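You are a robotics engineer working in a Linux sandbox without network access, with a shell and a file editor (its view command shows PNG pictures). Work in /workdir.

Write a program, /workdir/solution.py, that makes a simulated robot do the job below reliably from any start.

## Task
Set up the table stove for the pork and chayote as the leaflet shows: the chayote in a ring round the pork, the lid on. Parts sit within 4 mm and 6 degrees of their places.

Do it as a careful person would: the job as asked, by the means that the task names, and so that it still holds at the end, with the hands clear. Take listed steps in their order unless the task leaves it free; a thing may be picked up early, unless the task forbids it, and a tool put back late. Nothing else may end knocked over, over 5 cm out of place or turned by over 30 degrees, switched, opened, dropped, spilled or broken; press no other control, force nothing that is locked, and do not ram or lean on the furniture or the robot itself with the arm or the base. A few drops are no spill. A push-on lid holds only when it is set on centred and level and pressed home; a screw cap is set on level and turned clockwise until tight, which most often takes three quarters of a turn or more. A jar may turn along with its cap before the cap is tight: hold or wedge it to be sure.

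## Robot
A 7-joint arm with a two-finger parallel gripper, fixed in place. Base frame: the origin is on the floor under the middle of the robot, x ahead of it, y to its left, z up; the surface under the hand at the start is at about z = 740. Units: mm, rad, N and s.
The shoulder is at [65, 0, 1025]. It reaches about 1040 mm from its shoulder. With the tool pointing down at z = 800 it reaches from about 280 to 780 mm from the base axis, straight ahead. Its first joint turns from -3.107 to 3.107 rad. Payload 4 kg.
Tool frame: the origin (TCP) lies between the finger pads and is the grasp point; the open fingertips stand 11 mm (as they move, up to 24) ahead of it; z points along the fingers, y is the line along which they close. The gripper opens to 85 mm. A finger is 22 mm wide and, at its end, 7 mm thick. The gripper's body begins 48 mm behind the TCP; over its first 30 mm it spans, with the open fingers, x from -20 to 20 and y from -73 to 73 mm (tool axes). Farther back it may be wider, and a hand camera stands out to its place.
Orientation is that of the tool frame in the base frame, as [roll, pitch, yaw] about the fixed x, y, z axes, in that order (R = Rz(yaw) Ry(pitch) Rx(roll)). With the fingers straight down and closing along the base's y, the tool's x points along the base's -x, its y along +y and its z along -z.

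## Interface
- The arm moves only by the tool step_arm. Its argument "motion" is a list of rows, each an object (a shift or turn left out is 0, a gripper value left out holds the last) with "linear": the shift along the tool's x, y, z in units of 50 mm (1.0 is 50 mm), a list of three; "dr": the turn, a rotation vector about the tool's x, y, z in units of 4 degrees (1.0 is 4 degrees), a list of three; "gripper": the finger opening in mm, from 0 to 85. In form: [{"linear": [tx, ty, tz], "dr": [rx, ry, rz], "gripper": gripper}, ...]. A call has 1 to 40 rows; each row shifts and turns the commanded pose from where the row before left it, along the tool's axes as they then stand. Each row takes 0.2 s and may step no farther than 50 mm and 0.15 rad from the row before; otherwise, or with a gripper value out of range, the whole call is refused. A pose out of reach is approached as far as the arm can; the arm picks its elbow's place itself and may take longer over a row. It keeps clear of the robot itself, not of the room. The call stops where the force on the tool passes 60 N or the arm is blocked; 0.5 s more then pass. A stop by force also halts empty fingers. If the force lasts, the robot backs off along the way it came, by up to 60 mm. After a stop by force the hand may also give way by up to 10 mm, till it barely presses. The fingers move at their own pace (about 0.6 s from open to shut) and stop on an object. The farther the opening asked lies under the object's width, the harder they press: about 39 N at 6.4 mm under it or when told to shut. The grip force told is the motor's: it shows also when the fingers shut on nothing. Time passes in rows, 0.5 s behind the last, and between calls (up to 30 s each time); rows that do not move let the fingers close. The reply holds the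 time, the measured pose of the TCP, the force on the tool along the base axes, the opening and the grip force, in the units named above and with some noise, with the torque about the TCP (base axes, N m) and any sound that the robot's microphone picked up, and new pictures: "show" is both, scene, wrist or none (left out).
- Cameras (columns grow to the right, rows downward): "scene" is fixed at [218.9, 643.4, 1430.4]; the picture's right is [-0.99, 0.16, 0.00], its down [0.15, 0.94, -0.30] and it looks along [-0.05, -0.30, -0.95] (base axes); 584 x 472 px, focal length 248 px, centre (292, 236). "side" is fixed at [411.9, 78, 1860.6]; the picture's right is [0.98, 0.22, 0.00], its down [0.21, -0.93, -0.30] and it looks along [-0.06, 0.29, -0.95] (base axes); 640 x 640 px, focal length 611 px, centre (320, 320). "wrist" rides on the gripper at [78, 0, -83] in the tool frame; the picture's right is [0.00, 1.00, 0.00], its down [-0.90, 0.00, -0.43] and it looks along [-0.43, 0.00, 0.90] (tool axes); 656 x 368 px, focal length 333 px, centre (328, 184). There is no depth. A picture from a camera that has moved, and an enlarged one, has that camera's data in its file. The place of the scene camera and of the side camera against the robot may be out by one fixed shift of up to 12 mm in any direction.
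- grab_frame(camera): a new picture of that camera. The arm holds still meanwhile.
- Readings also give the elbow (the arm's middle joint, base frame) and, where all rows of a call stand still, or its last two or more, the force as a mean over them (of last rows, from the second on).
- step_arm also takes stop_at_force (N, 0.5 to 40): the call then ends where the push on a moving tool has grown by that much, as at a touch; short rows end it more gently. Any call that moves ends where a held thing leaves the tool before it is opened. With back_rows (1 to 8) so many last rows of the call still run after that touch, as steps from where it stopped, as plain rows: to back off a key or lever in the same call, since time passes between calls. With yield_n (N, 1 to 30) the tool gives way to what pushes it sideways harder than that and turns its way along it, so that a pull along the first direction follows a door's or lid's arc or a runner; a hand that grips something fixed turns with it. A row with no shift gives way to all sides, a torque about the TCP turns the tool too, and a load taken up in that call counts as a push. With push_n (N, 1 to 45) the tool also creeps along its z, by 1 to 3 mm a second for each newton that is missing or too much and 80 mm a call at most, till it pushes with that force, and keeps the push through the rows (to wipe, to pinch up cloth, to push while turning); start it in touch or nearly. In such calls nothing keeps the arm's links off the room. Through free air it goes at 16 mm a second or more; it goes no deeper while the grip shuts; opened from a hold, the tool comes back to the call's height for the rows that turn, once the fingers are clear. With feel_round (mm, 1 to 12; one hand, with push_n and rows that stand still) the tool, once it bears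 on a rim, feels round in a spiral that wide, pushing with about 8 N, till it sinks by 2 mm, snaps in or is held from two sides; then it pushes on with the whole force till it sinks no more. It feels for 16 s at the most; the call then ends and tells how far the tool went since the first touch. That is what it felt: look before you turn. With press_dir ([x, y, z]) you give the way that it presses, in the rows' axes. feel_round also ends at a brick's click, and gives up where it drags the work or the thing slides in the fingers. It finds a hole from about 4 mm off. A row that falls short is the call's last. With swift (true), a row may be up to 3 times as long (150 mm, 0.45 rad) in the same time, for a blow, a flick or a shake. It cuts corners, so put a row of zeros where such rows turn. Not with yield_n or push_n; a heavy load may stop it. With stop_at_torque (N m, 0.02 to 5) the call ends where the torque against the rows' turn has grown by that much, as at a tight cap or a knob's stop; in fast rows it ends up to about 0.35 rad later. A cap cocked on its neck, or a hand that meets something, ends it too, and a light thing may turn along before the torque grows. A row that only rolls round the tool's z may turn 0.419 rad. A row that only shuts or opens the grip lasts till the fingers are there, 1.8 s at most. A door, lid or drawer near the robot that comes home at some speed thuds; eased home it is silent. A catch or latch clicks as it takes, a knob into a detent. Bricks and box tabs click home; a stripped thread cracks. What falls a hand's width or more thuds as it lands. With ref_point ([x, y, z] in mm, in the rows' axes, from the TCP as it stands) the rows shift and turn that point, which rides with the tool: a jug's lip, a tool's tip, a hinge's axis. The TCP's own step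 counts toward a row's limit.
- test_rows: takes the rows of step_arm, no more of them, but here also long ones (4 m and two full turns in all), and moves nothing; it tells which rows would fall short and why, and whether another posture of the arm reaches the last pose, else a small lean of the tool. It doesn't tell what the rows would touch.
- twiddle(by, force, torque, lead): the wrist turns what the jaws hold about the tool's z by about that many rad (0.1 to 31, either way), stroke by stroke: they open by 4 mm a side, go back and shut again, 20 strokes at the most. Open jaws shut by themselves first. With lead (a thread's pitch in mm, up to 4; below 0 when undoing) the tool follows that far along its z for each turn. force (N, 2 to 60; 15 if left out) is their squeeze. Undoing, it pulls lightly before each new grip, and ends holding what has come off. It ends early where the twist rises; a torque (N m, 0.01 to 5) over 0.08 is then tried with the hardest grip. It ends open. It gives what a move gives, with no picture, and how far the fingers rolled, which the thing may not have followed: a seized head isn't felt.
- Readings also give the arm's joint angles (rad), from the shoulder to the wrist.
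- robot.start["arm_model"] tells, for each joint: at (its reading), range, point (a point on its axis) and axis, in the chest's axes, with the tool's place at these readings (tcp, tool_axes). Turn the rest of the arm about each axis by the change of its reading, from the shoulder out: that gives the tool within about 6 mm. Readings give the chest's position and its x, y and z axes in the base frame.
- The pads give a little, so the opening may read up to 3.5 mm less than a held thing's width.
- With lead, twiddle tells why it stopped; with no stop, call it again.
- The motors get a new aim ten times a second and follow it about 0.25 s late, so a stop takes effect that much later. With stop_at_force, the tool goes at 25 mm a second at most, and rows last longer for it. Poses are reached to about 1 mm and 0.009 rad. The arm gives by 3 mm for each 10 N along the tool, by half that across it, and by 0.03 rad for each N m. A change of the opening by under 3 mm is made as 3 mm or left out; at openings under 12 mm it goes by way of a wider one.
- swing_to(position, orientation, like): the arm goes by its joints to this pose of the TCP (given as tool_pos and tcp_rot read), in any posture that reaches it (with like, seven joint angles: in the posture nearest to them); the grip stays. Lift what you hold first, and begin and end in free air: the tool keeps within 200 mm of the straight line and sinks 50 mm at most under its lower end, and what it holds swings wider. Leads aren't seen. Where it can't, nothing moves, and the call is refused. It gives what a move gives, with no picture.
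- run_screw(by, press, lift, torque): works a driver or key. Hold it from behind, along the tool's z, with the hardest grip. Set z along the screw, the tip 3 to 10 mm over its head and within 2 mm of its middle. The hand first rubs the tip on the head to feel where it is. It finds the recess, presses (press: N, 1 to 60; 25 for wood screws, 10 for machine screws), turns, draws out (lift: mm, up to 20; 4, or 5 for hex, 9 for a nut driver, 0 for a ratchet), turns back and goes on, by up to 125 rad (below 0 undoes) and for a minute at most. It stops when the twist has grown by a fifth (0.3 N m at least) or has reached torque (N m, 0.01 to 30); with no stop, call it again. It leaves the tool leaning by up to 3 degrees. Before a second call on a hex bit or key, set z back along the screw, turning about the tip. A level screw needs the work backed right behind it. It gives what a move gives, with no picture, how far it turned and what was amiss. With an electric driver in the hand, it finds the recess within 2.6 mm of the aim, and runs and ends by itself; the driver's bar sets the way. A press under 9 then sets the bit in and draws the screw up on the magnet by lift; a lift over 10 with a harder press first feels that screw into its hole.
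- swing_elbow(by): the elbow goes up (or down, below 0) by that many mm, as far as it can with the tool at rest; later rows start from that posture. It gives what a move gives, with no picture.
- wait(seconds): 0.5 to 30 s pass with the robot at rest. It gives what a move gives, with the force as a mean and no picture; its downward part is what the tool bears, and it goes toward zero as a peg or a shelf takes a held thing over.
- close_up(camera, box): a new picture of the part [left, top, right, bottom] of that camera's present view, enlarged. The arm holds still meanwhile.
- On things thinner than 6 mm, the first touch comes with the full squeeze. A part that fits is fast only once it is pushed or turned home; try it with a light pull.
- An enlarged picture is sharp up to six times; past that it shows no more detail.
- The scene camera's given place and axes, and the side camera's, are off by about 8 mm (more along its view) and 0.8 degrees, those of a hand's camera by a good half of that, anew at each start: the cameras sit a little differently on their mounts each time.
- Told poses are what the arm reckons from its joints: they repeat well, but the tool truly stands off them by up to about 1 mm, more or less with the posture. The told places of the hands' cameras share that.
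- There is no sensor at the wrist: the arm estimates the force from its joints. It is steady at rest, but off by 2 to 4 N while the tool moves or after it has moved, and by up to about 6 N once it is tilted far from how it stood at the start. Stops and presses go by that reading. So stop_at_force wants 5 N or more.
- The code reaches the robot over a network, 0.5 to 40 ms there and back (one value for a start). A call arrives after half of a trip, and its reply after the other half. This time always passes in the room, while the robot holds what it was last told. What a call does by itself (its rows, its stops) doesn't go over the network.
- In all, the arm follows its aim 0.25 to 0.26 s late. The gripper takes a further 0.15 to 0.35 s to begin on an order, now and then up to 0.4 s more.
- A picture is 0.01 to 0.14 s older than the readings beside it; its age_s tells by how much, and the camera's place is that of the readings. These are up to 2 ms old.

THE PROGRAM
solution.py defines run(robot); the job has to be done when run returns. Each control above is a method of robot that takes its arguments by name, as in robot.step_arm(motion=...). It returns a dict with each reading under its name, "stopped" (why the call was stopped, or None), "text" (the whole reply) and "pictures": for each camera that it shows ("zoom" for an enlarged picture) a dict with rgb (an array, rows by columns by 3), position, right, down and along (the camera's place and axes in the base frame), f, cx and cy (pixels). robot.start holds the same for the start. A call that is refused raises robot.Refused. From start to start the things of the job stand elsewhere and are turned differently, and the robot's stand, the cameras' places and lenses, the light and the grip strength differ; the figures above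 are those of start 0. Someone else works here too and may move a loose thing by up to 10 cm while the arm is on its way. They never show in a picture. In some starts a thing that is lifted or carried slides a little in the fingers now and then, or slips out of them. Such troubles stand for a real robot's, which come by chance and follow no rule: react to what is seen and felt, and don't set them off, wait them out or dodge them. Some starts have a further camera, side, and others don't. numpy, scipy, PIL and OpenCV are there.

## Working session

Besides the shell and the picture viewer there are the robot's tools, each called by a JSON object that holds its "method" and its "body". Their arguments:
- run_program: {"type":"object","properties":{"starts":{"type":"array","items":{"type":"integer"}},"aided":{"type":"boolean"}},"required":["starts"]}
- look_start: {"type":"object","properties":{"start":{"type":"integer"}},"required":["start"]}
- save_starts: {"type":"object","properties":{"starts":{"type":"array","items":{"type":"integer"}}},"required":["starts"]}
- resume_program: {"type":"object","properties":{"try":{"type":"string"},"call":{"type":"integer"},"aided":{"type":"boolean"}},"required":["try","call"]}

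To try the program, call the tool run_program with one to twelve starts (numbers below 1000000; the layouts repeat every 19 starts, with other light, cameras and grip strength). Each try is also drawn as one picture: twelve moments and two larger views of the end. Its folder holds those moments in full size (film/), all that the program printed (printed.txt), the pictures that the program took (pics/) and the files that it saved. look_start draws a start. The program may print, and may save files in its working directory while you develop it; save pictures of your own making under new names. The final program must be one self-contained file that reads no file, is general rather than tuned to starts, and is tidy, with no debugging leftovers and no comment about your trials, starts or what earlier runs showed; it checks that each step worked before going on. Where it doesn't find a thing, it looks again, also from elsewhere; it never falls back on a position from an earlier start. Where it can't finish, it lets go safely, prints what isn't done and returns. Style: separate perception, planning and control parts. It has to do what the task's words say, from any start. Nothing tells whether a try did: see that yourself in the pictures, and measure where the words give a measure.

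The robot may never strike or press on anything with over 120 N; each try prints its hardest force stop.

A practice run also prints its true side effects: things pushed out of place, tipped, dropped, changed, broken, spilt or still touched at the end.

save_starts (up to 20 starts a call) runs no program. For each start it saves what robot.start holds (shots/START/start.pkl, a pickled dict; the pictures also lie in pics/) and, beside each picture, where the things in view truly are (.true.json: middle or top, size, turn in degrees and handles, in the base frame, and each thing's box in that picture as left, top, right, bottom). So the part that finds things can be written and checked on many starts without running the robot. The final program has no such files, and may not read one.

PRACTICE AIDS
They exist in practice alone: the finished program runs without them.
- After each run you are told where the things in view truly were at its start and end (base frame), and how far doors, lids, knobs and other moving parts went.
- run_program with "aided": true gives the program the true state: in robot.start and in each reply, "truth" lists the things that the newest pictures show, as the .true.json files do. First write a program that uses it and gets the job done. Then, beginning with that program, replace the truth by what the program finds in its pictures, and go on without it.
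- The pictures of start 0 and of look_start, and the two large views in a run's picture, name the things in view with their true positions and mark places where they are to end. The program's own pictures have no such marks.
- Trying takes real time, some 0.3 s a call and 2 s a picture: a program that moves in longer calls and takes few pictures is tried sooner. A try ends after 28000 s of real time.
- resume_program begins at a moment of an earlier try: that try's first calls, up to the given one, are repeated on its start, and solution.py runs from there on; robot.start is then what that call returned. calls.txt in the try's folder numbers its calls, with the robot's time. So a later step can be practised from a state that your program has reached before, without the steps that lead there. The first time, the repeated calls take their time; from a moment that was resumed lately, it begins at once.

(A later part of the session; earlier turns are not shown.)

```bash
cd /workdir/dev; cat src/1_geometry.py src/2_models.py
```

```text
"""Sets up the table stove as its leaflet shows.

Cartridge, cover, pan support, burner head, pan, eight chayote pieces in a ring, three pork
pieces inside it, lid. Each part is found with the hand camera, fitted with a model of its
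outline, picked, checked in the hand, set down and measured again in its place.

Sections: geometry, models, perception, planning, control, job.
Lengths are in mm and angles in degrees unless a name says otherwise; a pose is a 4 x 4 matrix.
"""
from contextlib import suppress
from dataclasses import dataclass, field
from functools import cached_property, lru_cache
from itertools import product

import cv2
import numpy as np
from numpy.linalg import inv, norm
from scipy import ndimage
from scipy.spatial import ConvexHull
from scipy.spatial.transform import Rotation


# ======================================================================================
# Geometry
# ======================================================================================

def frame(axes, origin):
    pose = np.eye(4)
    pose[:3, :3], pose[:3, 3] = axes, origin
    return pose


def shift(x=0.0, y=0.0, z=0.0):
    return frame(np.eye(3), (x, y, z))


def turn(x=0.0, y=0.0, z=0.0):
    """The turn by a rotation vector."""
    return frame(cv2.Rodrigues(np.radians([x, y, z]))[0], 0)


def upright(x, y, z, yaw=0.0):
    return shift(x, y, z) @ turn(z=yaw)


def apply(pose, points):
    return np.asarray(points, float) @ pose[:3, :3].T + pose[:3, 3]


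def nudged(pose, step):
    """The pose after a step (shift, rotation vector) along its own axes."""
    return pose @ shift(*step[:3]) @ turn(*step[3:])


def step_between(start, end):
    change = inv(start) @ end
    return np.r_[change[:3, 3], Rotation.from_matrix(change[:3, :3]).as_rotvec(degrees=True)]


def apart(a, b):
    """Distance and angle between two poses."""
    step = step_between(a, b)
    return norm(step[:3]), norm(step[3:])


def tilt(pose):
    return np.degrees(np.arccos(np.clip(pose[2, 2], -1, 1)))


def heading(vector):
    return np.degrees(np.arctan2(vector[1], vector[0]))


def wrapped(angle):
    return (angle + 180) % 360 - 180


def ramp(value, zero, one):
    return np.clip((value - zero) / (one - zero), 0, 1)


def box(x0, x1, y0, y1, z0, z1):
    return np.array(list(product((x0, x1), (y0, y1), (z0, z1))), float)


def bevelled_box(x0, x1, y0, y1, z0, z1, bevel):
    inset = bevel * np.array([[0, 0, 1, -1, 1, -1], [1, -1, 0, 0, 1, -1], [1, -1, 1, -1, 0, 0]])
    return np.vstack([box(*limits) for limits in inset + (x0, x1, y0, y1, z0, z1)])


def rectangle(x0, x1, y0, y1, z):
    return np.array([(x0, y0, z), (x1, y0, z), (x1, y1, z), (x0, y1, z)], float)


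def circle(radius, z, x=0.0, sides=48):
    angles = np.arange(sides) * 2 * np.pi / sides
    return np.c_[x + radius * np.cos(angles), radius * np.sin(angles), np.full(sides, z)]


def lathe(profile, x=0.0, sides=32):
    return np.vstack([circle(radius, z, x, sides) for radius, z in profile])


def grid(xs, ys, z):
    return np.array(list(product(xs, ys, [z])), float)


class Body:
    """A union of convex solids, each given by its corners."""

    def __init__(self, solids):
        self.hulls = [ConvexHull(corners) for corners in solids]
        self.planes = [np.unique(hull.equations.round(4), axis=0) for hull in self.hulls]
        self.corners = np.vstack(solids)

    def surface(self, spacing):
        """Points spread over the solids' faces."""
        points = [self.corners]
        for hull in self.hulls:
            for a, b, c in hull.points[hull.simplices]:
                n = int(np.ceil(max(norm(b - a), norm(c - a)) / spacing))
                i, j = np.nonzero(np.add.outer(np.arange(n + 1), np.arange(n + 1)) <= n)
                points.append(a + np.outer(i / n, b - a) + np.outer(j / n, c - a))
        points = np.vstack(points)
        cells = np.round(points / (0.7 * spacing)) @ (1e8, 1e4, 1)
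        return points[np.unique(cells, return_index=True)[1]]

    def distance(self, points):
        """A lower bound of each point's distance from the body; negative inside."""
        return np.min([(points @ p[:, :3].T + p[:, 3]).max(-1) for p in self.planes], axis=0)

    def hides(self, points, eye, margin):
        """Which points the body, grown by the margin, hides from the eye."""
        hidden = np.zeros(len(points), bool)
        for planes in self.planes:
            at_point = points @ planes[:, :3].T + planes[:, 3] - margin
            fall = at_point - (planes[:, :3] @ eye + planes[:, 3] - margin)
            crossing = at_point / np.where(abs(fall) < 1e-9, 1e-9, fall)
            enter = np.where(fall >= 0, crossing, 0).max(1, initial=0)
            leave = np.where(fall < 0, crossing, 1).min(1, initial=1)
            hidden |= enter < leave
        return hidden


class Outline:
    """Short pieces of edge that show in a picture: rims of convex solids, and sharp loops."""

    def __init__(self, solids, loops=(), spacing=5.0):
        edges = []
        for corners in solids:
            hull = ConvexHull(corners)
            for i, others in enumerate(hull.neighbors):
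                for j in others[others > i]:
                    normals = hull.equations[[i, j], :3]
                    if normals[0] @ normals[1] < 0.9999:
                        a, b = corners[np.intersect1d(hull.simplices[i], hull.simplices[j])]
                        edges.append((a, b, normals))
        for loop in loops:
            edges += [(a, b, np.zeros((2, 3))) for a, b in zip(loop, np.roll(loop, 1, axis=0))]
        pieces = []
        for a, b, normals in edges:
            n = max(1, round(norm(b - a) / spacing))
            pieces += [(a + (b - a) * (k + 0.5) / n, (b - a) / n, *normals) for k in range(n)]
        self.points, self.spans, self.left, self.right = np.swapaxes(pieces, 0, 1)

    def facing(self, eye):
        """Middles and spans of the pieces that are edges as seen from the eye."""
        sight = eye - self.points
        on_rim = (sight * self.left).sum(1) * (sight * self.right).sum(1) <= 0
        return self.points[on_rim], self.spans[on_rim]


# ======================================================================================
# Models: the parts, their places on the leaflet, the hand
# ======================================================================================

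TABLE = 740.0       # rough height of the table; the stove's fit gives the exact one
BOARD = 10.0        # thickness of the boards that the parts lie on


@dataclass(frozen=True)
class Colour:
    hue: float          # Lab hue
    leeway: float       # how far the hue may differ
    strength: float     # least chroma, as a share of the lightness


@dataclass(eq=False)
class Kind:
    name: str
    body: Body
    outline: Outline
    face: float                     # height of what shows best from above
    colour: Colour = None
    paint: np.ndarray = None        # points that have the colour
    period: float = 360.0           # the yaw after which it looks the same
    spin_axis: int = None           # the axis about which it is round
    lookalikes: list = ()           # turns after which it looks nearly the same
    fair_fit: float = 0.5           # share of its outline that close views have to show
    soft: bool = False

    @cached_property
    def cloud(self):
        return self.body.surface(2.5 if self.soft else 5.0)

    def bottom(self, pose):
        return apply(pose, self.body.corners)[:, 2].min()

    def resting(self, pose, height):
        """The pose, raised or lowered till its lowest point is at that height."""
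        return shift(z=height - self.bottom(pose)) @ pose


TEAL = Colour(185, 40, 0.10)
HOB = -50.0         # x of the burner's axis in the stove's frame


def stove_kind():
    """Origin on the table; x towards the cartridge bay, y away from the knob."""
    housing, bay = box(-142.4, 42.4, -92.4, 92.4, 5.3, 80.1), box(30, 142, -92.4, 92.4, 5.3, 32.5)
    fittings = [box(80, 112, -83.7, -70, 30, 55.5), box(-10, 30, -106.5, -92, 22, 62),
                lathe([(14.2, 70), (14.2, 87)], HOB, 12)]
    loops = [rectangle(-142.4, 42.4, -92.4, 92.4, 80.1), circle(72.3, 80.1, HOB, 72),
             circle(14.2, 86, HOB, 24), rectangle(80, 112, -83.7, -70, 55.5)]
    paint = grid(range(-130, 140, 12), range(-80, 81, 16), 81)
    return Kind("stove", Body([housing, bay] + fittings), Outline([housing, bay], loops), 80,
                TEAL, paint, lookalikes=[upright(HOB, 0, 0, a) @ shift(-HOB) for a in (90, 180, 270)])


def cartridge_kind():
    """Origin in the middle; the valve points along -y."""
    lying = turn(x=-90)
    profiles = ([(32.8, 65.2), (33.3, 57.6), (33.3, -31.6), (27.8, -42.1), (16.4, -49)],
                [(16, -49), (16, -54.2)], [(2.8, -54.2), (2.8, -65)])
    solids = [apply(lying, lathe(profile)) for profile in profiles]
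    bands = [apply(lying, circle(33.3, y, sides=32)) for y in (-27, 3, 27.5, 57.6)]
    paint = grid(range(-24, 25, 6), (-21, -15, -9, -3, 34, 40, 46, 52), 25)
    return Kind("gas cartridge", Body(solids), Outline(solids, bands), 18, Colour(57, 16, 0.55),
                paint, spin_axis=1, lookalikes=[turn(z=180)])


def cover_kind():
    """Origin in the middle of its lower edge; the grip bar is on the +x side."""
    solids = [box(-48.8, 48.8, -92.3, 92.3, 0, 49.5), bevelled_box(12, 26, -25, 25, 48.5, 65, 2)]
    loops = [rectangle(-48.8, 48.8, -92.3, 92.3, 49.5)]
    paint = grid(range(-40, 41, 8), range(-80, 81, 8), 49.5)
    paint = paint[(abs(paint[:, 0] - 19) > 14) | (abs(paint[:, 1]) > 30)]
    return Kind("cartridge cover", Body(solids), Outline(solids, loops), 49.5, TEAL, paint,
                lookalikes=[turn(z=180)])


def support_kind():
    """Origin under the middle of the ring; the arms lie on the diagonals."""
    foot = [(r, y, z) for y in (-2.9, 2.9) for r, z in ((51, 5.6), (68, 5.6), (68, 34), (40, 34))]
    solids = [apply(turn(z=yaw), piece) for yaw in range(45, 360, 90)
              for piece in (box(40, 85.6, -2.9, 2.9, 33, 41.5), foot)]
    solids.append(lathe([(70.9, 0), (70.9, 5.6)], sides=64))
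    return Kind("pan support", Body(solids), Outline(solids, [circle(30.3, 5.6)], 4), 8,
                period=90, lookalikes=[turn(z=a) for a in range(10, 90, 10)], fair_fit=0.38)


def burner_kind():
    solids = [lathe([(26.8, 0), (27.5, 11), (27.5, 13), (24.6, 16)])]
    paint = lathe([(7, 16), (14, 16), (21, 16)], sides=12)
    return Kind("burner head", Body(solids), Outline(solids, [circle(24.6, 16, sides=32)]), 13,
                Colour(82, 20, 0.55), paint, period=1, spin_axis=2)


def pan_kind():
    """Origin under the middle of the bowl; the handle points along -y."""
    profile = [(91.5, 0), (102.3, 9.5), (110.2, 59), (107.4, 61.7)]
    section = [(r, 0, z) for r, z in profile]
    wall = [np.vstack([apply(turn(z=yaw + side), section) for side in (0, 15)])
            for yaw in range(0, 360, 15)]
    handle = [bevelled_box(-13.5, 13.5, -244.6, -134.3, 45.7, 59.9, 3.8),
              box(-10.8, 10.8, -135, -107.6, 45, 53)]
    floor = lathe([(91.5, 0), (95, 4.5)], sides=24)
    outline = Outline([lathe(profile, sides=64)] + handle, [circle(108.8, 62.4, sides=64)])
    return Kind("pan", Body(wall + handle + [floor]), outline, 60)


def lid_kind():
    knob = lathe([(15.1, 38.3), (17.6, 40.8), (17.6, 49.7), (15.1, 52.2)])
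    dome = lathe([(104, 0), (112, 6), (112, 10.4), (100, 11.1), (55, 22), (10, 26)], sides=24)
    loops = [circle(112, 10.4, sides=96), circle(100.6, 11.1, sides=96)]
    glass = dome[norm(dome[:, :2], axis=1) < 101]
    rim = dome[norm(dome[:, :2], axis=1) > 101]
    return Kind("lid", Body([knob, glass, rim]), Outline([knob], loops), 10, period=1, spin_axis=2)


def food_kind(name, corners, colour):
    """Origin in the middle; x along the piece."""
    solids = [np.array(corners)]
    return Kind(name, Body(solids), Outline(solids, spacing=2.0), 0, colour, soft=True)


STOVE, CARTRIDGE, COVER, SUPPORT = stove_kind(), cartridge_kind(), cover_kind(), support_kind()
BURNER, PAN, LID = burner_kind(), pan_kind(), lid_kind()
CHAYOTE = food_kind("chayote piece", [
    (-19.7, -13.7, -13.4), (20.5, -16.3, -13.4), (15.2, 12.7, -13.4), (-15.2, 15.4, -13.4),
    (-13.9, -10.7, 13.0), (6.2, -12.2, 9.6), (15.0, -4.0, 7.2), (12.7, 9.2, 6.5),
    (-11.1, 10.3, 10.9)], Colour(117, 22, 0.13))
PORK = food_kind("pork piece", [
    (-17.2, -8.2, 5.5), (-18.0, 10.4, -5.2), (-18.5, 9.3, 3.8), (17.9, -8.1, -4.5),
    (18.2, -10.3, 5.5), (14.5, 11.5, -2.0), (16.3, 8.7, 5.7), (-12.2, -12.8, -5.9),
    (-13.6, -12.4, 4.0), (-14.3, 11.4, -6.1), (-8.6, 13.3, 5.1), (11.9, -13.9, -6.9),
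    (16.7, -12.0, 5.4), (10.2, 13.3, -5.4), (10.3, 13.2, 4.8), (-16.3, -11.1, -5.7),
    (-10.3, -11.2, 7.8), (-13.2, 10.0, -8.2), (-12.5, 9.0, 6.9), (16.8, -10.8, -6.0),
    (12.1, -10.6, 8.2), (15.0, 10.2, -8.2), (14.8, 11.4, 3.2), (0.7, 14.2, 0.3),
    (1.8, -14.0, 4.0), (0.0, 0.0, 8.5), (17.3, 4.1, 3.1), (-18.4, 1.7, 0.8),
    (-12.0, -9.0, -8.2), (12.0, -10.0, -8.2)], Colour(18, 30, 0.17))

PAN_PLACE = upright(HOB, 0, 112, -50)
PAN_FLOOR = 117.0


def ring(kind, radius, angles):
    return [kind.resting(upright(HOB, 0, 0, a) @ upright(radius, 0, 0, 90), PAN_FLOOR + 0.4)
            for a in angles]


# The leaflet's steps: each kind of part with its places in the stove's frame.
STEPS = [
    (CARTRIDGE, [upright(96, -1, 45)]),
    (COVER, [upright(93.5, 0, 33.7)]),
    (SUPPORT, [upright(HOB, 0, 70)]),
    (BURNER, [upright(HOB, 0, 80)]),
    (PAN, [PAN_PLACE]),
    (CHAYOTE, ring(CHAYOTE, 67.7, (90, 135, 45, 180, 0, 225, 315, 270))),
    (PORK, ring(PORK, 27.0, (90, 210, 330))),
    (LID, [upright(HOB, 0, 167)]),
]

SHOULDER = np.array([60.0, 0.0, 1025.0])
UPPER_ARM, FOREARM, HAND_LENGTH = 421.0, 314.0, 310.0
DOWN = turn(x=180)                                              # fingers down, camera ahead
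CAMERA = shift(77, 0, -83) @ turn(y=-25.5) @ turn(z=90)         # roughly, in the tool's frame


def fingertip(gap):
    """How far the fingertips stand ahead of the tool's origin."""
    return np.sqrt(57 ** 2 - (gap / 2 - 5.2) ** 2) - 32.3


@lru_cache(maxsize=None)
def fingers(gap):
    """Both fingers with their links, in the tool's frame."""
    y, z = gap / 2, fingertip(gap)
    link = np.radians(34) - np.arcsin((y - 5.2) / 57)
    joint_y, joint_z = 30.6 + 31.7 * np.cos(link), -83 + 31.7 * np.sin(link)
    pad = [(y, z), (y + 7.5, z), (y + 13, z - 6), (y + 15, z - 40), (y, z - 40)]
    knuckle = [(y + 2, z - 37), (y + 15, z - 37), (y + 29, z - 45), (y + 32, z - 50),
               (joint_y + 7, joint_z), (joint_y + 4, joint_z - 9), (25, -90), (8, -75)]
    return Body([np.array([(x, side * a, b) for a, b in section for x in (-half, half)])
                 for side in (-1, 1) for section, half in ((pad, 11), (knuckle, 18))])


PALM = Body([
    box(-20, 20, -35, 35, -80, -60), box(-38, 38, -42, 42, -145, -78),
    box(-66, -30, -28, 28, -155, -95), box(30, 80, -50, 50, -195, -135),
    apply(CAMERA, box(-22, 22, -22, 22, -32, 0)), lathe([(48, -135), (52, -340)], sides=10)])
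```

```bash
cd /workdir/dev; cat src/3_perception.py
```

```text
# ======================================================================================
# Perception
# ======================================================================================

FAR, NEAR = (9, 6, 4, 2.5, 1.5, 1), (3, 2, 1.2, 0.8)    # how far edges are sought, pass by pass
LEVEL = (20, 20, 10, 1e-3, 1e-3, 20)                    # spread of a fit that must not tilt


@dataclass(eq=False)
class Thing:
    kind: Kind
    pose: np.ndarray
    placed: bool = False
    failed_grasps: list = field(default_factory=list)

    @property
    def origin(self):
        return self.pose[:3, 3]

    @property
    def corners(self):
        return apply(self.pose, self.kind.body.corners)

    @property
    def alternatives(self):
        """Its pose, and those that it may be mistaken for."""
        return [self.pose] + [self.pose @ change for change in self.kind.lookalikes]

    def update(self, pose):
        """Takes a new measurement; grasps that failed get a new chance if it has moved."""
        if apart(self.pose, pose)[0] > 4:
            self.failed_grasps.clear()
        self.pose = pose

    def distance(self, points):
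        return self.kind.body.distance(apply(inv(self.pose), points))


@dataclass
class Calibration:
    """What the camera's data do not tell: its true seat on the hand and its colour cast."""
    seat: np.ndarray = field(default_factory=lambda: shift(*CAMERA[:3, :3].T @ CAMERA[:3, 3]))
    gains: np.ndarray = field(default_factory=lambda: np.ones(3))

    def balance(self, views):
        """Takes the commonest of the greyish colours for grey."""
        pixels = np.vstack([view.rgb[::4, ::4].reshape(-1, 3) for view in views])
        logs = np.log(pixels[(pixels.min(1) > 70) & (pixels.max(1) < 245)].astype(float))
        tints, cast = logs - logs.mean(1, keepdims=True), np.zeros(3)
        for radius in (0.2, 0.14, 0.1, 0.07):
            greyish = tints[norm(tints - cast, axis=1) < radius]
            cast = np.median(greyish, axis=0) if len(greyish) else cast
        self.gains = np.exp(cast.min() - cast)


class View:
    """A picture of the hand camera, with the hand as it stood."""

    def __init__(self, picture, tool, gap, calibration):
        self.rgb, self.tool, self.calibration = np.asarray(picture["rgb"]), tool, calibration
        self.fingers = fingers(round(np.clip(gap, 0, 85)))
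        axes = np.array([picture["right"], picture["down"], picture["along"]]).T
        self.anchor = frame(Rotation.from_matrix(axes).as_matrix(), tool[:3, 3])
        self.focal, self.centre = picture["f"], np.array([picture["cx"], picture["cy"]]) - 0.5
        self.size = np.array(self.rgb.shape[1::-1])
        self._blurred = {}

    @property
    def camera(self):
        return self.anchor @ self.calibration.seat

    @property
    def eye(self):
        return self.camera[:3, 3]

    def project(self, points):
        local = apply(inv(self.camera), points)
        return local[..., :2] / np.maximum(local[..., 2:], 1) * self.focal + self.centre

    def scale(self, point):
        """Pixels per mm at the point."""
        return self.focal / max(30, apply(inv(self.camera), point)[2])

    def frames(self, points):
        pixels = self.project(points)
        return ((pixels > 3) & (pixels < self.size - 4)).all(-1)

    def sees(self, points, things=()):
        seen = self.frames(points)
        screens = [(self.fingers, self.tool, 2.0)] + [(t.kind.body, t.pose, 0.5) for t in things]
        for body, pose, margin in screens:
            if seen.any():
                back = inv(pose)
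                seen[seen] = ~body.hides(apply(back, points[seen]), apply(back, self.eye), margin)
        return seen

    def lab(self, blur):
        if blur not in self._blurred:
            balanced = (self.rgb * self.calibration.gains / 255).astype(np.float32)
            self._blurred[blur] = cv2.GaussianBlur(cv2.cvtColor(balanced, cv2.COLOR_RGB2Lab), (0, 0), blur)
        return self._blurred[blur]

    def likeness(self, colour):
        """0 to 1 for each pixel."""
        light, a, b = np.moveaxis(self.lab(0.8), 2, 0)
        off = abs(wrapped(np.degrees(np.arctan2(b, a)) - colour.hue))
        strength = np.hypot(a, b) / (light + 16) / colour.strength
        return ramp(off, colour.leeway + 4, colour.leeway - 4) * ramp(strength, 0.75, 1.25)

    @cached_property
    def unobstructed(self):
        mask = np.ones(self.rgb.shape[:2], np.float32)
        for hull in self.fingers.hulls:
            pixels = self.project(apply(self.tool, hull.points)).astype(np.int32)
            cv2.fillConvexPoly(mask, cv2.convexHull(pixels), 0)
        return cv2.erode(mask, np.ones((11, 11)), borderType=cv2.BORDER_CONSTANT, borderValue=0)


def sample(image, pixels, border=cv2.BORDER_REPLICATE):
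    return cv2.remap(image, pixels.astype(np.float32), None, cv2.INTER_LINEAR, borderMode=border)


class EdgeMatch:
    """For each visible piece of a part's outline, the likeliest edge near it in one view."""

    def __init__(self, view, points, spans, pose, reach):
        self.view, self.points = view, points
        pixels = view.project(apply(pose, points))
        along = view.project(apply(pose, points + spans)) - pixels
        self.scale = view.scale(apply(pose, points.mean(0)))
        self.lengths = norm(along, axis=1) / self.scale
        along /= norm(along, axis=1, keepdims=True) + 1e-9
        self.normals = along[:, ::-1] * (-1, 1)

        window = max(2.0, reach * self.scale)
        blur = 0.8 if window < 7 else 1.6 if window < 18 else 3.2
        stride = blur / 1.6
        offsets = stride * np.arange(-int(2 * window / stride) - 2, int(2 * window / stride) + 3)
        across = pixels[:, None] + self.normals[:, None] * offsets[:, None]
        profiles = np.mean([sample(view.lab(blur), across + along[:, None] * blur * k)
                            for k in (-3, -1, 1, 3)], axis=0) * (0.6, 1, 1)
        slopes = norm(profiles[:, 2:] - profiles[:, :-2], axis=2)
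        before, at, after = slopes[:, :-2], slopes[:, 1:-1], slopes[:, 2:]
        merit = ((at > before) & (at >= after)) * np.sqrt(at) * np.exp(-0.5 * (offsets[2:-2] / window) ** 2)
        best = np.arange(len(points)), merit.argmax(1)
        bend = np.minimum(before[best] - 2 * at[best] + after[best], -1e-6)
        found = offsets[2:-2][best[1]] + stride * np.clip((before[best] - after[best]) / (2 * bend), -1, 1)
        self.edges = pixels + self.normals * found[:, None]
        self.trust = ramp(at[best], 0.5, 2.5) * (merit[best] > 0)

    def misses(self, pose):
        pixels = self.view.project(apply(pose, self.points))
        return ((pixels - self.edges) * self.normals).sum(1) / self.scale

    def jacobian(self, pose):
        """How the misses change with a step of the part, and with one of the camera."""
        relative = inv(self.view.camera) @ pose
        local = apply(relative, self.points)
        pull = np.c_[self.normals, -(self.normals * local[:, :2]).sum(1) / local[:, 2]]
        pull *= self.view.focal / self.scale / local[:, 2:]
        own = pull @ relative[:3, :3]
        return np.c_[own, np.radians(np.cross(self.points, own)), -pull, -np.radians(np.cross(local, pull))]

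    def found_length(self, pose):
        tolerance = max(0.6, 1.0 / self.scale)
        return self.lengths @ (self.trust * ramp(abs(self.misses(pose)), 1.5 * tolerance, 0.5 * tolerance))


def match_edges(kind, pose, views, reach, others):
    others = [thing for thing in others if thing.distance(pose[:3, 3]) < 170]
    matches = []
    for view in views:
        eye = apply(inv(pose), view.eye)
        points, spans = kind.outline.facing(eye)
        seen = view.sees(apply(pose, points), others)
        seen[seen] = ~kind.body.hides(points[seen], eye, -0.6)
        if seen.sum() >= 6:
            matches.append(EdgeMatch(view, points[seen], spans[seen], pose, reach))
    return matches


def normal_equations(matches, pose, reach):
    """Robust least squares for a step of the part (first six) and of the camera (last six)."""
    normal, slope = np.zeros((12, 12)), np.zeros(12)
    for match in matches:
        misses, jacobian = match.misses(pose), match.jacobian(pose)
        noise = max(0.4 * reach, 0.5 / match.scale)
        weights = match.trust * match.lengths / 10 / (noise ** 2 + misses ** 2)
        normal += jacobian.T * weights @ jacobian
        slope += jacobian.T @ (weights * misses)
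    return normal, slope


def fit(kind, guess, views, reaches=NEAR, others=(), spread=(20, 20, 10, 8, 8, 20)):
    """Moves the part's outline onto the views' edges; returns the pose and the share found.

    The spread tells how far the guess may be off, along and about each of the part's axes.
    """
    firmness = np.array(spread, float) ** -2
    if kind.spin_axis is not None:
        firmness[3 + kind.spin_axis] = 1e6
    pose, matches = guess, []
    for reach in reaches:
        matches = match_edges(kind, pose, views, reach, others)
        for _ in range(4):
            normal, slope = normal_equations(matches, pose, reach)
            slope = slope[:6] + firmness * step_between(guess, pose)
            pose = nudged(pose, -np.linalg.solve(normal[:6, :6] + np.diag(firmness), slope))
    visible = sum(match.lengths.sum() for match in matches)
    return pose, sum(match.found_length(pose) for match in matches) / (visible + 10)


def fit_camera(things, views, reaches):
    """Fits the camera's seat on the hand together with the poses of the things."""
    calibration, firmness = views[0].calibration, np.repeat((6, 0.8), 3) ** -2
    for reach in reaches:
        matches = [match_edges(t.kind, t.pose, views, reach, set(things) - {t}) for t in things]
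        for _ in range(4):
            total = np.diag(firmness)
            pull, responses = firmness * step_between(Calibration().seat, calibration.seat), []
            for thing, found in zip(things, matches):
                normal, slope = normal_equations(found, thing.pose, reach)
                tipping = 1e8 if tilt(thing.pose) < 0.1 else 0.02
                give = inv(normal[:6, :6] + np.diag([0.01, 0.01, 0.05, tipping, tipping, 0.01]))
                responses.append((give @ slope[:6], give @ normal[:6, 6:]))
                total += normal[6:, 6:] - normal[6:, :6] @ give @ normal[:6, 6:]
                pull += slope[6:] - normal[6:, :6] @ give @ slope[:6]
            step = -np.linalg.solve(total, pull)
            calibration.seat = nudged(calibration.seat, step)
            for thing, (own, coupled) in zip(things, responses):
                thing.pose = nudged(thing.pose, -own - coupled @ step)


def colour_share(kind, pose, views):
    """How much of the part shows its colour; 1 for a part that has none of its own."""
    if kind.colour is None:
        return 1.0
    points = apply(pose, 0.6 * kind.body.corners if kind.soft else kind.paint)
    shares = [sample(view.likeness(kind.colour), view.project(points[seen])[None])[0]
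              for view in views for seen in [view.sees(points)] if seen.any()]
    return np.concatenate(shares).mean() if shares else 0.0


class TopView:
    """The views laid onto a level plane."""
    CELL = 3.0

    def __init__(self, views, middle, radius, height):
        steps = np.arange(-radius, radius, self.CELL)
        x, y = np.meshgrid(middle[0] + steps, middle[1] + steps)
        self.points = np.dstack([x, y, np.full(x.shape, height)])
        self.views, self.pixels = views, [view.project(self.points) for view in views]
        self.weights = []
        for view, pixels in zip(views, self.pixels):
            steepness = (view.eye[2] - height) / norm(self.points - view.eye, axis=2)
            self.weights.append(sample(view.unobstructed, pixels, cv2.BORDER_CONSTANT) * steepness ** 8)

    def _blend(self, maps):
        total = sum(weight * image for weight, image in zip(self.weights, maps))
        return total / (sum(self.weights) + 1e-3)

    def likeness(self, colour):
        return self._blend([sample(view.likeness(colour), pixels)
                            for view, pixels in zip(self.views, self.pixels)]).astype(np.float32)

    def edges(self):
        """Edges as complex numbers whose angle is twice their normal's."""
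        maps = []
        for view, pixels in zip(self.views, self.pixels):
            dy, dx = np.gradient(sample(view.lab(0.8), pixels), axis=(0, 1))
            maps.append(((dx + 1j * dy) ** 2).sum(2) / ((dx ** 2 + dy ** 2).sum(2) + 16))
        return self._blend(maps)


def peaks(score, spacing, count):
    """Indices of the highest local maxima."""
    rows, columns = np.nonzero((score == ndimage.maximum_filter(score, spacing)) & (score > 0.05))
    order = np.argsort(-score[rows, columns])[:count]
    return list(zip(rows[order], columns[order]))


def rough_poses(kind, views, middle, radius, floor):
    """Where the part's outline and colour, as seen from above, agree best with the views."""
    lift = floor - kind.bottom(np.eye(4))
    top = TopView(views, middle, radius, lift + kind.face)
    eye = np.array([0, 0, 3000.0])
    points, spans = kind.outline.facing(eye)
    seen = ~kind.body.hides(points, eye, -0.6)
    points, along = points[seen], spans[seen, 0] + 1j * spans[seen, 1]
    normals = -along ** 2 / (abs(along) + 1e-9) / abs(along).sum()
    edges = top.edges()
    likeness = top.likeness(kind.colour) if kind.colour else None
    half = int(1.3 * norm(points[:, :2], axis=1).max() / top.CELL) + 4

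    def agreement(image, spots, weights, yaw):
        kernel = np.zeros((2 * half + 1, 2 * half + 1), np.float32)
        x, y, _ = np.round(apply(turn(z=yaw), spots) / top.CELL).astype(int).T + half
        np.add.at(kernel, (y, x), weights)
        return cv2.filter2D(image.astype(np.float32), -1, cv2.GaussianBlur(kernel, (0, 0), 0.8),
                            borderType=cv2.BORDER_CONSTANT)

    best, best_yaw = np.zeros(edges.shape), np.zeros(edges.shape)
    for yaw in np.arange(0, kind.period, 4):
        turned = normals * np.exp(2j * np.radians(yaw))
        score = (agreement(edges.real, points, turned.real, yaw)
                 + agreement(edges.imag, points, turned.imag, yaw))
        if kind.colour:
            weights = np.r_[np.full(len(kind.paint), 0.6 / len(kind.paint)),
                            np.full(len(points), -0.4 / len(points))]
            score += agreement(likeness, np.vstack([kind.paint, 1.3 * points]), weights, yaw)
        best_yaw[score > best], best = yaw, np.maximum(best, score)
    return [upright(*top.points[cell][:2], lift, best_yaw[cell]) for cell in peaks(best, 15, 6)]


def best_fit(kind, guesses, views, others):
    best, best_rank = (None, 0.0), 0.0
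    for guess in guesses:
        pose, share = fit(kind, guess, views, FAR, others)
        coloured = colour_share(kind, pose, views)
        if coloured > 0.25 and share * (1 + coloured) > best_rank:
            best, best_rank = (pose, share), share * (1 + coloured)
    return best


def levelled(kind, pose, share, views, others):
    """The fit of the part lying level, if that explains the views about as well."""
    if tilt(pose) < 14:
        guess = upright(*pose[:3, 3], heading(pose[:, 0]))
        level, level_share = fit(kind, guess, views, NEAR, others, LEVEL)
        if level_share > share - (0.07 if kind.soft else 0.02):
            return level, max(share, level_share)
    return pose, share


def is_free(kind, pose, others):
    """Whether the part could lie there beside the other things."""
    core = apply(pose, 0.6 * kind.cloud[::40] + 0.4 * kind.cloud.mean(0))
    return all((thing.distance(core) < -2).mean() < 0.15 for thing in others)


def find_part(kind, views, middle, radius, floors, others):
    """A rough pose of a rigid part, or None."""
    guesses = [pose for floor in floors for pose in rough_poses(kind, views, middle, radius, floor)
               if is_free(kind, pose, others)]
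    pose, share = best_fit(kind, guesses, views, others)
    return pose if share > 0.75 * kind.fair_fit else None


def food_spots(kind, views, middle, radius, floor):
    """Middles of the patches that have a food's colour and about its size."""
    top = TopView(views, middle, radius, floor + 12)
    likeness = top.likeness(kind.colour)
    score = cv2.GaussianBlur(likeness, (0, 0), 3) - cv2.GaussianBlur(likeness, (0, 0), 14)
    return [top.points[cell] for cell in peaks(score, 9, 24) if score[cell] > 0.3]


class Silhouettes:
    """A food's patches of colour in some close views, as maps of the distance from their borders."""

    def __init__(self, kind, views, middle):
        self.kind, self.views, self.maps = kind, views, []
        for view in views:
            mask = (view.likeness(kind.colour) > 0.5).astype(np.uint8)
            mask = cv2.morphologyEx(mask, cv2.MORPH_CLOSE, np.ones((5, 5)))
            holes, _ = ndimage.label(mask == 0)
            mask[np.bincount(holes.ravel())[holes] < 120 * view.scale(middle) ** 2] = 1
            mask = cv2.morphologyEx(mask, cv2.MORPH_OPEN, np.ones((5, 5)))
            distance = (cv2.distanceTransform(1 - mask, cv2.DIST_L2, 5)
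                        - cv2.distanceTransform(mask, cv2.DIST_L2, 5))
            distance = cv2.GaussianBlur(np.clip(distance, -200, 200), (0, 0), 1.5)
            dy, dx = np.gradient(distance)
            self.maps.append(np.dstack([distance / np.float32(view.scale(middle)), dx, dy]))

    def settle(self, rotations, origin):
        """Fits a piece from each of many orientations at once; returns the poses, best first."""
        origins = np.tile(origin, (len(rotations), 1))
        directions = circle(1, 0, sides=14)[:, :2]
        for softness in (8, 6, 4, 3, 2, 2, 1.5, 1.5):
            corners = self.kind.body.corners @ rotations.transpose(0, 2, 1)
            normal, slope = np.diag([1, 1, 1, 60 * softness, 60 * softness, 30 * softness]), 0
            cost = length = 0
            for view, distances in zip(self.views, self.maps):
                outermost = (view.project(corners + origins[:, None]) @ directions.T).argmax(1)
                a = np.take_along_axis(corners, outermost[..., None], 1)
                sides = np.roll(a, 1, axis=1) - a
                rim = np.concatenate([a + t * sides for t in (0.1, 0.5, 0.9)], axis=1)
                lengths = np.tile(norm(sides @ view.camera[:3, :2], axis=2), 3)
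                found = sample(distances, view.project(rim + origins[:, None]))
                misses, pull = found[..., 0], found[..., 1:] @ view.camera[:3, :2].T
                jacobian = np.concatenate([pull, np.cross(rim, pull)], axis=2)
                weights = lengths / (1 + (misses / softness) ** 2)
                weighted = (jacobian * weights[..., None]).transpose(0, 2, 1)
                normal, slope = normal + weighted @ jacobian, slope + weighted @ misses[..., None]
                cost, length = cost + (weights * misses ** 2).sum(1), length + lengths.sum(1)
            steps = -np.linalg.solve(normal, slope)[..., 0]
            origins = origins + steps[:, :3]
            rotations = Rotation.from_rotvec(steps[:, 3:]).as_matrix() @ rotations
        return [frame(rotations[k], origins[k]) for k in np.argsort(cost / length)]


def distinct(poses, count):
    kept = []
    for pose in poses:
        if len(kept) < count and all(apart(pose, other)[1] > 12 for other in kept):
            kept.append(pose)
    return kept


LEVEL_TURNS = np.array([turn(z=yaw)[:3, :3] for yaw in range(0, 360, 15)])
ALL_TURNS = Rotation.random(500, random_state=0).as_matrix()


def find_food(kind, views, spot, others):
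    """The pose of the piece at the spot, however it lies, and the share of its outline found."""
    silhouettes = Silhouettes(kind, views, spot)
    pose, share = None, 0.0
    for turns, count in ((LEVEL_TURNS, 4), (ALL_TURNS, 8)):
        for guess in distinct(silhouettes.settle(turns, spot), count):
            candidate, found = fit(kind, guess, views, NEAR, others)
            candidate, found = levelled(kind, candidate, found, views, others)
            found *= ramp(colour_share(kind, candidate, views), 0.3, 0.6)
            found -= 0.06 * tilt(candidate) / 180
            if found > share and is_free(kind, candidate, others):
                pose, share = candidate, found
        if share > 0.78 and tilt(pose) < 5:
            break
    return pose, share
```

```bash
cd /workdir/dev; cat src/4_planning.py
```

```text
# ======================================================================================
# Planning
# ======================================================================================

OVERHEAD = TABLE + 290      # the tool clears everything on the table at this height
APPROACH = 55.0             # length of the last, straight stretch to a part
SQUEEZE = 4.3               # how far under its width food is gripped


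def wrist(tool):
    """The wrist's place, from the shoulder."""
    return apply(tool, (0, 0, -HAND_LENGTH)) - SHOULDER


def lean_and_yaw(tool):
    """Splits the tool's orientation into a lean (a level rotation vector) and a yaw."""
    axis = np.array([tool[1, 2], -tool[0, 2], 0])
    lean = axis / max(norm(axis), 1e-9) * (180 - tilt(tool))
    return lean, heading((turn(*-lean) @ tool)[:, 0])


def wrist_twist(tool):
    return wrapped(lean_and_yaw(tool)[1] - heading(wrist(tool)))


def posture(tool):
    """The joint angles that give the pose with the elbow straight up."""
    reach = wrist(tool)
    cosine = (reach @ reach - UPPER_ARM ** 2 - FOREARM ** 2) / (2 * UPPER_ARM * FOREARM)
    bend = np.arccos(np.clip(cosine, -1, 1))
    rise = np.arctan2(FOREARM * np.sin(bend), UPPER_ARM + FOREARM * np.cos(bend))
    shoulder, elbow = np.degrees([np.arctan2(norm(reach[:2]), reach[2]) - rise, bend])
    hand = inv(turn(z=heading(reach)) @ turn(y=shoulder + elbow)) @ tool
    roll = heading(hand[:, 2])
    last = inv(turn(z=roll) @ turn(y=tilt(hand))) @ hand
    return np.array([heading(reach), shoulder, 0, elbow, -roll, tilt(hand), -heading(-last[:, 0])])


def strain(tool):
    """0 for an easy pose, more towards the arm's limits, infinite beyond them."""
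    reach = norm(wrist(tool))
    if not 256 < reach < 727 or norm(wrist(tool)[:2]) < 180:
        return np.inf
    joints, twist = posture(tool), wrist_twist(tool)
    twist = max(abs(twist), abs(twist + wrapped(joints[6] - twist)))
    if twist > 167 or joints[5] > 112:
        return np.inf
    return (3 * ramp(reach, 705, 727) + 2 * ramp(reach, 285, 256) + 2 * ramp(twist, 140, 167)
            + 3 * ramp(abs(joints[4]), 60, 120) + twist / 400)


def way(start, end, pace, swivel, twist=0.0):
    """Poses along the straight line, turning the way round that keeps the last joint in range."""
    (lean0, yaw0), (lean1, _) = lean_and_yaw(start), lean_and_yaw(end)
    twist0 = twist + wrapped(wrist_twist(start) - twist)
    yaw = wrist_twist(end) - twist0 + wrapped(heading(wrist(end)) - heading(wrist(start)))
    line = end[:3, 3] - start[:3, 3]
    n = int(np.ceil(max(1, norm(line) / pace, (abs(yaw) + norm(lean1 - lean0)) / swivel)))
    return [shift(*start[:3, 3] + t * line) @ turn(*lean0 + t * (lean1 - lean0))
            @ turn(z=yaw0 + t * yaw) @ DOWN for t in np.arange(1, n + 1) / n]


def raised(tool, height):
    """The pose at that height or above, drawn in towards the robot as far as its reach asks."""
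    tool = shift(z=max(0.0, height - tool[2, 3])) @ tool
    reach = wrist(tool)
    level = norm(reach[:2])
    excess = max(0.0, level - np.sqrt(724 ** 2 - reach[2] ** 2))
    return shift(*-excess * reach[:2] / level) @ tool


def viewpoint(target, beyond, left, yaw=0.0, height=OVERHEAD):
    """The tool's pose for a view of the target, as near as the arm allows to the one asked.

    The camera stands beyond and left of the target by those angles, as seen from the robot.
    """
    outward = turn(z=heading(target - SHOULDER))
    for change in sorted(range(-48, 49, 4), key=abs):
        lean = outward @ turn(-left, beyond + change)
        tool = lean @ turn(z=yaw) @ DOWN @ turn(y=17)
        offset = apply(tool, CAMERA[:3, 3])
        distance = (height + offset[2] - target[2]) / lean[2, 2]
        tool = shift(*target + distance * lean[:3, 2] - offset) @ tool
        if strain(tool) < 3:
            return tool
    return None


class Scene:
    """What is known to be on the table."""

    def __init__(self):
        self.things = []
        self.level_spots = []       # where parts lay level before they were taken

    def all(self, *kinds):
        return [thing for thing in self.things if thing.kind in kinds]

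    def others(self, thing):
        return [other for other in self.things if other is not thing]

    def lacks(self, kind):
        return len(self.all(kind)) < len(dict(STEPS)[kind])

    @property
    def stove(self):
        return self.all(STOVE)[0]

    @property
    def table(self):
        return self.stove.origin[2]

    @property
    def hob(self):
        """The middle of the pan's floor, once the pan is in its place."""
        return apply(self.stove.pose, (HOB, 0, PAN_FLOOR))

    def obstacles(self, thing):
        """Points on all other things, and on a slope behind the stove that shields the leaflet."""
        slope = [(x, 105 + 0.45 * z, min(z, 255)) for x in range(-270, 271, 12) for z in range(0, 520, 12)]
        return np.vstack([apply(self.stove.pose, slope)]
                         + [apply(other.pose, other.kind.cloud) for other in self.others(thing)])

    def in_the_way(self, thing, goal):
        """Loose things that lie where the part is to go."""
        points = apply(goal, thing.kind.cloud[::3])
        return [other for other in self.others(thing)
                if (other.kind.soft or not other.placed) and other.distance(points).min() < -0.5]

    def could_lie_at(self, spot):
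        x, y, z = apply(inv(self.stove.pose), spot)
        borne = z < 40 or any(thing.distance(spot) < 30 for thing in self.things)
        return borne and (y < 150 or abs(x) > 330) and norm(spot[:2] - SHOULDER[:2]) < 900


@dataclass(eq=False)
class Grasp:
    pose: np.ndarray    # the tool in the part's frame
    width: float
    opening: float
    closing: float
    cost: float

    @property
    def spot(self):
        """The middle of where the pads touch, in the part's frame."""
        return apply(self.pose, (0, 0, fingertip(self.width) - 8))

    @property
    def release(self):
        return self.width + (5.5 if self.width > 20 else 10)


def rigid_grasps(seats, width, openings, pitches=(0, 6, 12, 18, 25, 33)):
    """Each seat is a cost and a frame at the fingertips, with y along the closing line."""
    grasps = []
    for (cost, seat), flip, pitch in product(seats, (0, 180), {*pitches, *-np.array(pitches)}):
        corner_dip = 11 * np.sin(np.radians(abs(pitch)))
        pose = seat @ upright(0, 0, corner_dip, flip) @ DOWN @ turn(y=pitch) @ shift(z=-fingertip(width))
        looks_away = pose[:3, 0] @ seat[:3, 3] > 30
        grasps += [Grasp(pose, width, opening, 0, cost + abs(pitch) / 8 + 2 * k + looks_away)
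                   for k, opening in enumerate(openings)]
    return grasps


def food_grasps(kind, middle, closings, depths):
    """Grasps from all round; each closing line is a cost, a yaw and a roll."""
    skin, grasps = kind.body.surface(0.8), []
    for (cost, yaw, roll), flip, pitch, (k, depth) in product(
            closings, (0, 180), (-7, 7, *range(-165, 181, 15)), enumerate(depths)):
        tips = upright(*middle, yaw) @ turn(x=roll) @ turn(z=flip) @ DOWN @ turn(y=pitch) @ shift(z=depth)
        x, y, z = apply(inv(tips), skin).T
        between = y[(abs(x) < 11) & (z < 0)]
        width = np.ptp(between)
        pose = tips @ shift(0, between.min() + width / 2, -fingertip(width))
        closing = width - SQUEEZE - 0.4 * ramp(abs(pitch), 7, 30)
        grasps += [Grasp(pose, width, width + spare, closing, cost + min(abs(pitch), 60) / 8 + k + tight)
                   for spare, tight in ((11, 0), (6, 1.5))]
    return grasps


@lru_cache(maxsize=None)
def grasps_of(kind):
    if kind is CARTRIDGE:
        seats = [(abs(y - 12) / 8 + abs(roll) / 10, shift(y=y) @ turn(y=roll) @ upright(0, 0, -4.5, 90))
                 for y in (12, -2, 28) for roll in (0, -8, 8, -15, 15, -30, 30)]
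        return rigid_grasps(seats, 66.6, (85, 75))
    if kind is COVER:
        return rigid_grasps([(0, upright(19, 0, 52.5, 90))], 14, (38,))
    if kind is SUPPORT:
        return rigid_grasps([(0, turn(z=a) @ shift(53, 0, 18)) for a in range(45, 360, 90)], 5.8, (28,))
    if kind is BURNER:
        seats = [(z / 3, upright(0, 0, z, a)) for z in (3, 6) for a in range(0, 180, 20)]
        return rigid_grasps(seats, 55, (72, 63))
    if kind is LID:
        return rigid_grasps([(0, upright(0, 0, 35, a)) for a in range(0, 180, 20)], 35.5, (55,))
    if kind is PAN:
        seats = [(abs(a) / 25, turn(z=a) @ shift(0, -105.6, 34) @ turn(x=9))
                 for a in range(-171, 180, 18) if abs(a) > 20]
        grasps = rigid_grasps(seats, 3.5, (26,))
        for grasp in grasps:
            grasp.cost += 2 * (grasp.pose[1, 0] > 0)        # the camera would miss the handle
        return grasps
    if kind is CHAYOTE:
        return food_grasps(kind, (-1, 0, -2), [(0, -4.2, -5), (0.2, -4.2, 0), (5, 91.3, 0)], (2.5, -1))
    return food_grasps(kind, (0, 0, 0), [(0, 95.5, 0), (3, 0, 0)], (5, 2, -1))


@dataclass
class Plan:
    thing: Thing
    grasp: Grasp
    goals: list
    take: np.ndarray    # the tool at the part
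    put: np.ndarray     # the tool at the goal
    retreat: float      # how far the hand comes and goes along its fingers at the part
    cost: float


def corridor(tool, length):
    """How a held part leaves a place: straight up, then back along the fingers."""
    lifted = shift(z=22) @ tool
    return [lifted, raised(lifted @ shift(z=22 - length), 0)]


def crowding(poses, gap, obstacles, least_room=0.3):
    """0 if the hand has room at all the poses, more where it is tight, infinite if it collides."""
    room = np.inf
    for pose in poses:
        local = apply(inv(pose), obstacles)
        local = local[(abs(local[:, 0]) < 125) & (abs(local[:, 1]) < 90) & (local[:, 2] < 35)]
        room = min(room, fingers(round(gap)).distance(local).min(initial=room),
                   PALM.distance(local[local[:, 2] < -45]).min(initial=np.inf) - 4)
        if room < least_room:
            return np.inf
    return 8 * max(0.0, 1 - room / 5) ** 2


def taking_cost(scene, thing, grasp, obstacles):
    """The cost of reaching the part with a grasp, and the length of the straight way in."""
    take = thing.pose @ grasp.pose
    hand = np.vstack([fingers(round(gap)).corners for gap in (grasp.width, grasp.opening)] + [PALM.corners])
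    lowest = apply(take, hand)[:, 2].min()
    if lowest < min(thing.kind.bottom(thing.pose), scene.table + BOARD) + 1.5:
        return np.inf, APPROACH
    cost = 6 * ramp(lowest, scene.table + BOARD + 2, scene.table + BOARD - 3)
    cost += sum(8 * ramp(apart(grasp.pose, failed.pose)[1], 50, 0) for failed in thing.failed_grasps)
    for retreat in (APPROACH, 3 * APPROACH):
        way_in = [take @ shift(z=-back) for back in np.linspace(0, retreat, 5)]
        if strain(way_in[-1]) == np.inf:
            break
        above = [raised(way_in[-1], way_in[-1][2, 3] + up) for up in (35, 70, 110)]
        tight = crowding(way_in + corridor(take, retreat) + above, grasp.opening, obstacles)
        if tight < np.inf:
            return cost + tight, retreat
    return np.inf, APPROACH


def leaning_cost(tool):
    lean = 180 - tilt(tool)
    return lean / 10 if lean < 58 else np.inf


def working_strain(tool):
    return max(strain(tool), strain(tool @ shift(z=-APPROACH)))


def putting_cost(put, grasp, obstacles, least_room=0.3):
    poses = [put @ shift(z=-back) for back in (0, 12, 30, APPROACH)] + corridor(put, APPROACH)
    return crowding(poses, grasp.release, obstacles, least_room)


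def nearby(points, pose):
    return points[norm(points[:, :2] - pose[:2, 3], axis=1) < 330]


def plan_transfer(scene, thing, goals):
    """The cheapest way to bring the part to one of the goals, each a cost and a pose; or None."""
    obstacles, options = scene.obstacles(thing), []
    for grasp in grasps_of(thing.kind):
        take = thing.pose @ grasp.pose
        if leaning_cost(take) < np.inf and (cost := working_strain(take)) < np.inf:
            cost += grasp.cost + leaning_cost(take)
            options += [(cost + extra + leaning_cost(goal @ grasp.pose), grasp, goal) for extra, goal in goals]
    around, takings, best = nearby(obstacles, thing.pose), {}, None
    for cost, grasp, goal in sorted(options, key=lambda option: option[0]):
        limit = best.cost if best else np.inf
        if cost >= limit:
            break
        if grasp not in takings:
            takings[grasp] = taking_cost(scene, thing, grasp, around)
        cost, put = cost + takings[grasp][0], goal @ grasp.pose
        hand = np.vstack([fingers(round(grasp.width)).corners, PALM.corners])
        if cost < limit and apply(put, hand)[:, 2].min() > thing.kind.bottom(goal) + 1:
            cost += working_strain(put)
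            if cost < limit:
                cost += putting_cost(put, grasp, nearby(obstacles, goal))
            if cost < limit:
                best = Plan(thing, grasp, goals, thing.pose @ grasp.pose, put, takings[grasp][1], cost)
    return best


def settled_hold(kind, grasp, gripped, seen):
    """How the part will sit in the hand once it rests.

    The pads centre and align it, and a rigid part's sag across them springs back; of the other
    changes that the camera sees, those count that stand out of its noise.
    """
    gripped = shift(y=-apply(gripped, grasp.spot)[1]) @ gripped
    pads = shift(*apply(gripped, grasp.spot))
    change = step_between(pads, seen @ inv(gripped) @ pads)
    noise = np.array((0.6, 0.6, 0.6, 3, 1, 4) if kind.soft else (0.6, 3, 0.6, 6, 0.4, 0.6))
    return nudged(pads, change * ramp(abs(change), noise, 2 * noise)) @ inv(pads) @ gripped


def plan_put(scene, thing, hold, grasp, goals, planned):
    """The tool's pose near the planned one for the part as it really sits in the hand; or None."""
    obstacles, best, least = nearby(scene.obstacles(thing), planned), None, np.inf
    for cost, goal in goals:
        put = goal @ inv(hold)
        angle = apart(put, planned)[1]
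        if angle < 30:
            cost += leaning_cost(put) + working_strain(put) + angle / 20
            if cost < least:
                cost += putting_cost(put, grasp, obstacles, -1.5)
            if cost < least:
                best, least = put, cost
    return best


def carrying_way(scene, thing, hold, start, end):
    """Up, across and down, just high enough for the hand and its load to clear everything."""
    def cells(points):
        return tuple(np.clip(points[:, :2] / 10 + 150, 0, 299).astype(int).T)

    obstacles, heights = scene.obstacles(thing), np.full((300, 300), scene.table + 2 * BOARD)
    np.maximum.at(heights, cells(obstacles), obstacles[:, 2])
    heights = ndimage.maximum_filter(heights, 5) + 20
    load = np.vstack([apply(hold, thing.kind.cloud[::15]), fingers(85).corners, PALM.corners])
    lowest = max(start[2, 3], end[2, 3])
    for height in np.arange(lowest, max(lowest, OVERHEAD) + 70, 12):
        ends = raised(start, height), raised(end, height)
        swept = np.vstack([apply(pose, load) for pose in way(*ends, 25, 6, wrist_twist(start))])
        if (swept[:, 2] > heights[cells(swept)]).all():
            break
    return [*ends, end]


def equivalent_goals(kind, goal):
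    """Ways to set a part down that end at the goal: turned if it is symmetric, leaning if food."""
    if kind.soft:
        foot, floor = shift(z=kind.bottom(np.eye(4))), kind.bottom(goal)
        leans = product((0, -3, -6, -9, -12, 3, 6), (0, -4, 4, -8, 8))
        return [(abs(x) / 3 + abs(y) / 2, kind.resting(goal @ foot @ turn(x, y) @ inv(foot), floor))
                for x, y in leans]
    if kind.spin_axis == 1:
        return [(abs(roll) / 3, goal @ turn(y=roll)) for roll in (0, -15, 15, -30, 30)]
    return [(0, goal @ turn(z=yaw)) for yaw in np.arange(0, 360, max(kind.period, 15))]


def staging_goals(scene, thing):
    """Poses on free, level spots, from which the part is easier to take or lies more upright."""
    kind, others = thing.kind, scene.others(thing)
    extent = norm(kind.body.corners, axis=1).max()

    def merit(spot):
        room = min(other.distance(spot + (0, 0, z)) for other in others for z in (10, 150))
        return min(room - extent, 70) - abs(norm(spot[:2] - SHOULDER[:2]) - 450) / 20 if room > extent + 15 else -np.inf

    spots = [spot for spot in sorted(scene.level_spots, key=merit)[-2:] if merit(spot) > -np.inf]
    rolls = [0] + [sign * roll for roll in (20, 45, 70, 90) for sign in (-1, 1)
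                   if kind.soft and roll < tilt(thing.pose) - 30]
    return [(abs(roll) / 4, kind.resting(upright(*spot, yaw) @ turn(x=roll), spot[2] + 1))
            for spot, yaw, roll in product(spots, range(0, 360, 30), rolls)]


def misfit(thing, goal):
    """Distance and angle of a part from its goal, leaving out what its symmetry hides.

    A part that rests in its place has the right height, so 2 mm are put down to the camera.
    """
    kind, change = thing.kind, inv(goal) @ thing.pose
    if kind.spin_axis is not None:
        angle = np.degrees(np.arccos(min(1, change[kind.spin_axis, kind.spin_axis])))
    else:
        angle = min(apart(change, turn(z=yaw))[1] for yaw in np.arange(0, 360, kind.period))
    x, y, z = thing.origin - goal[:3, 3]
    return norm([x, y, 1.6 * max(0.0, abs(z) - 2)]), angle
```

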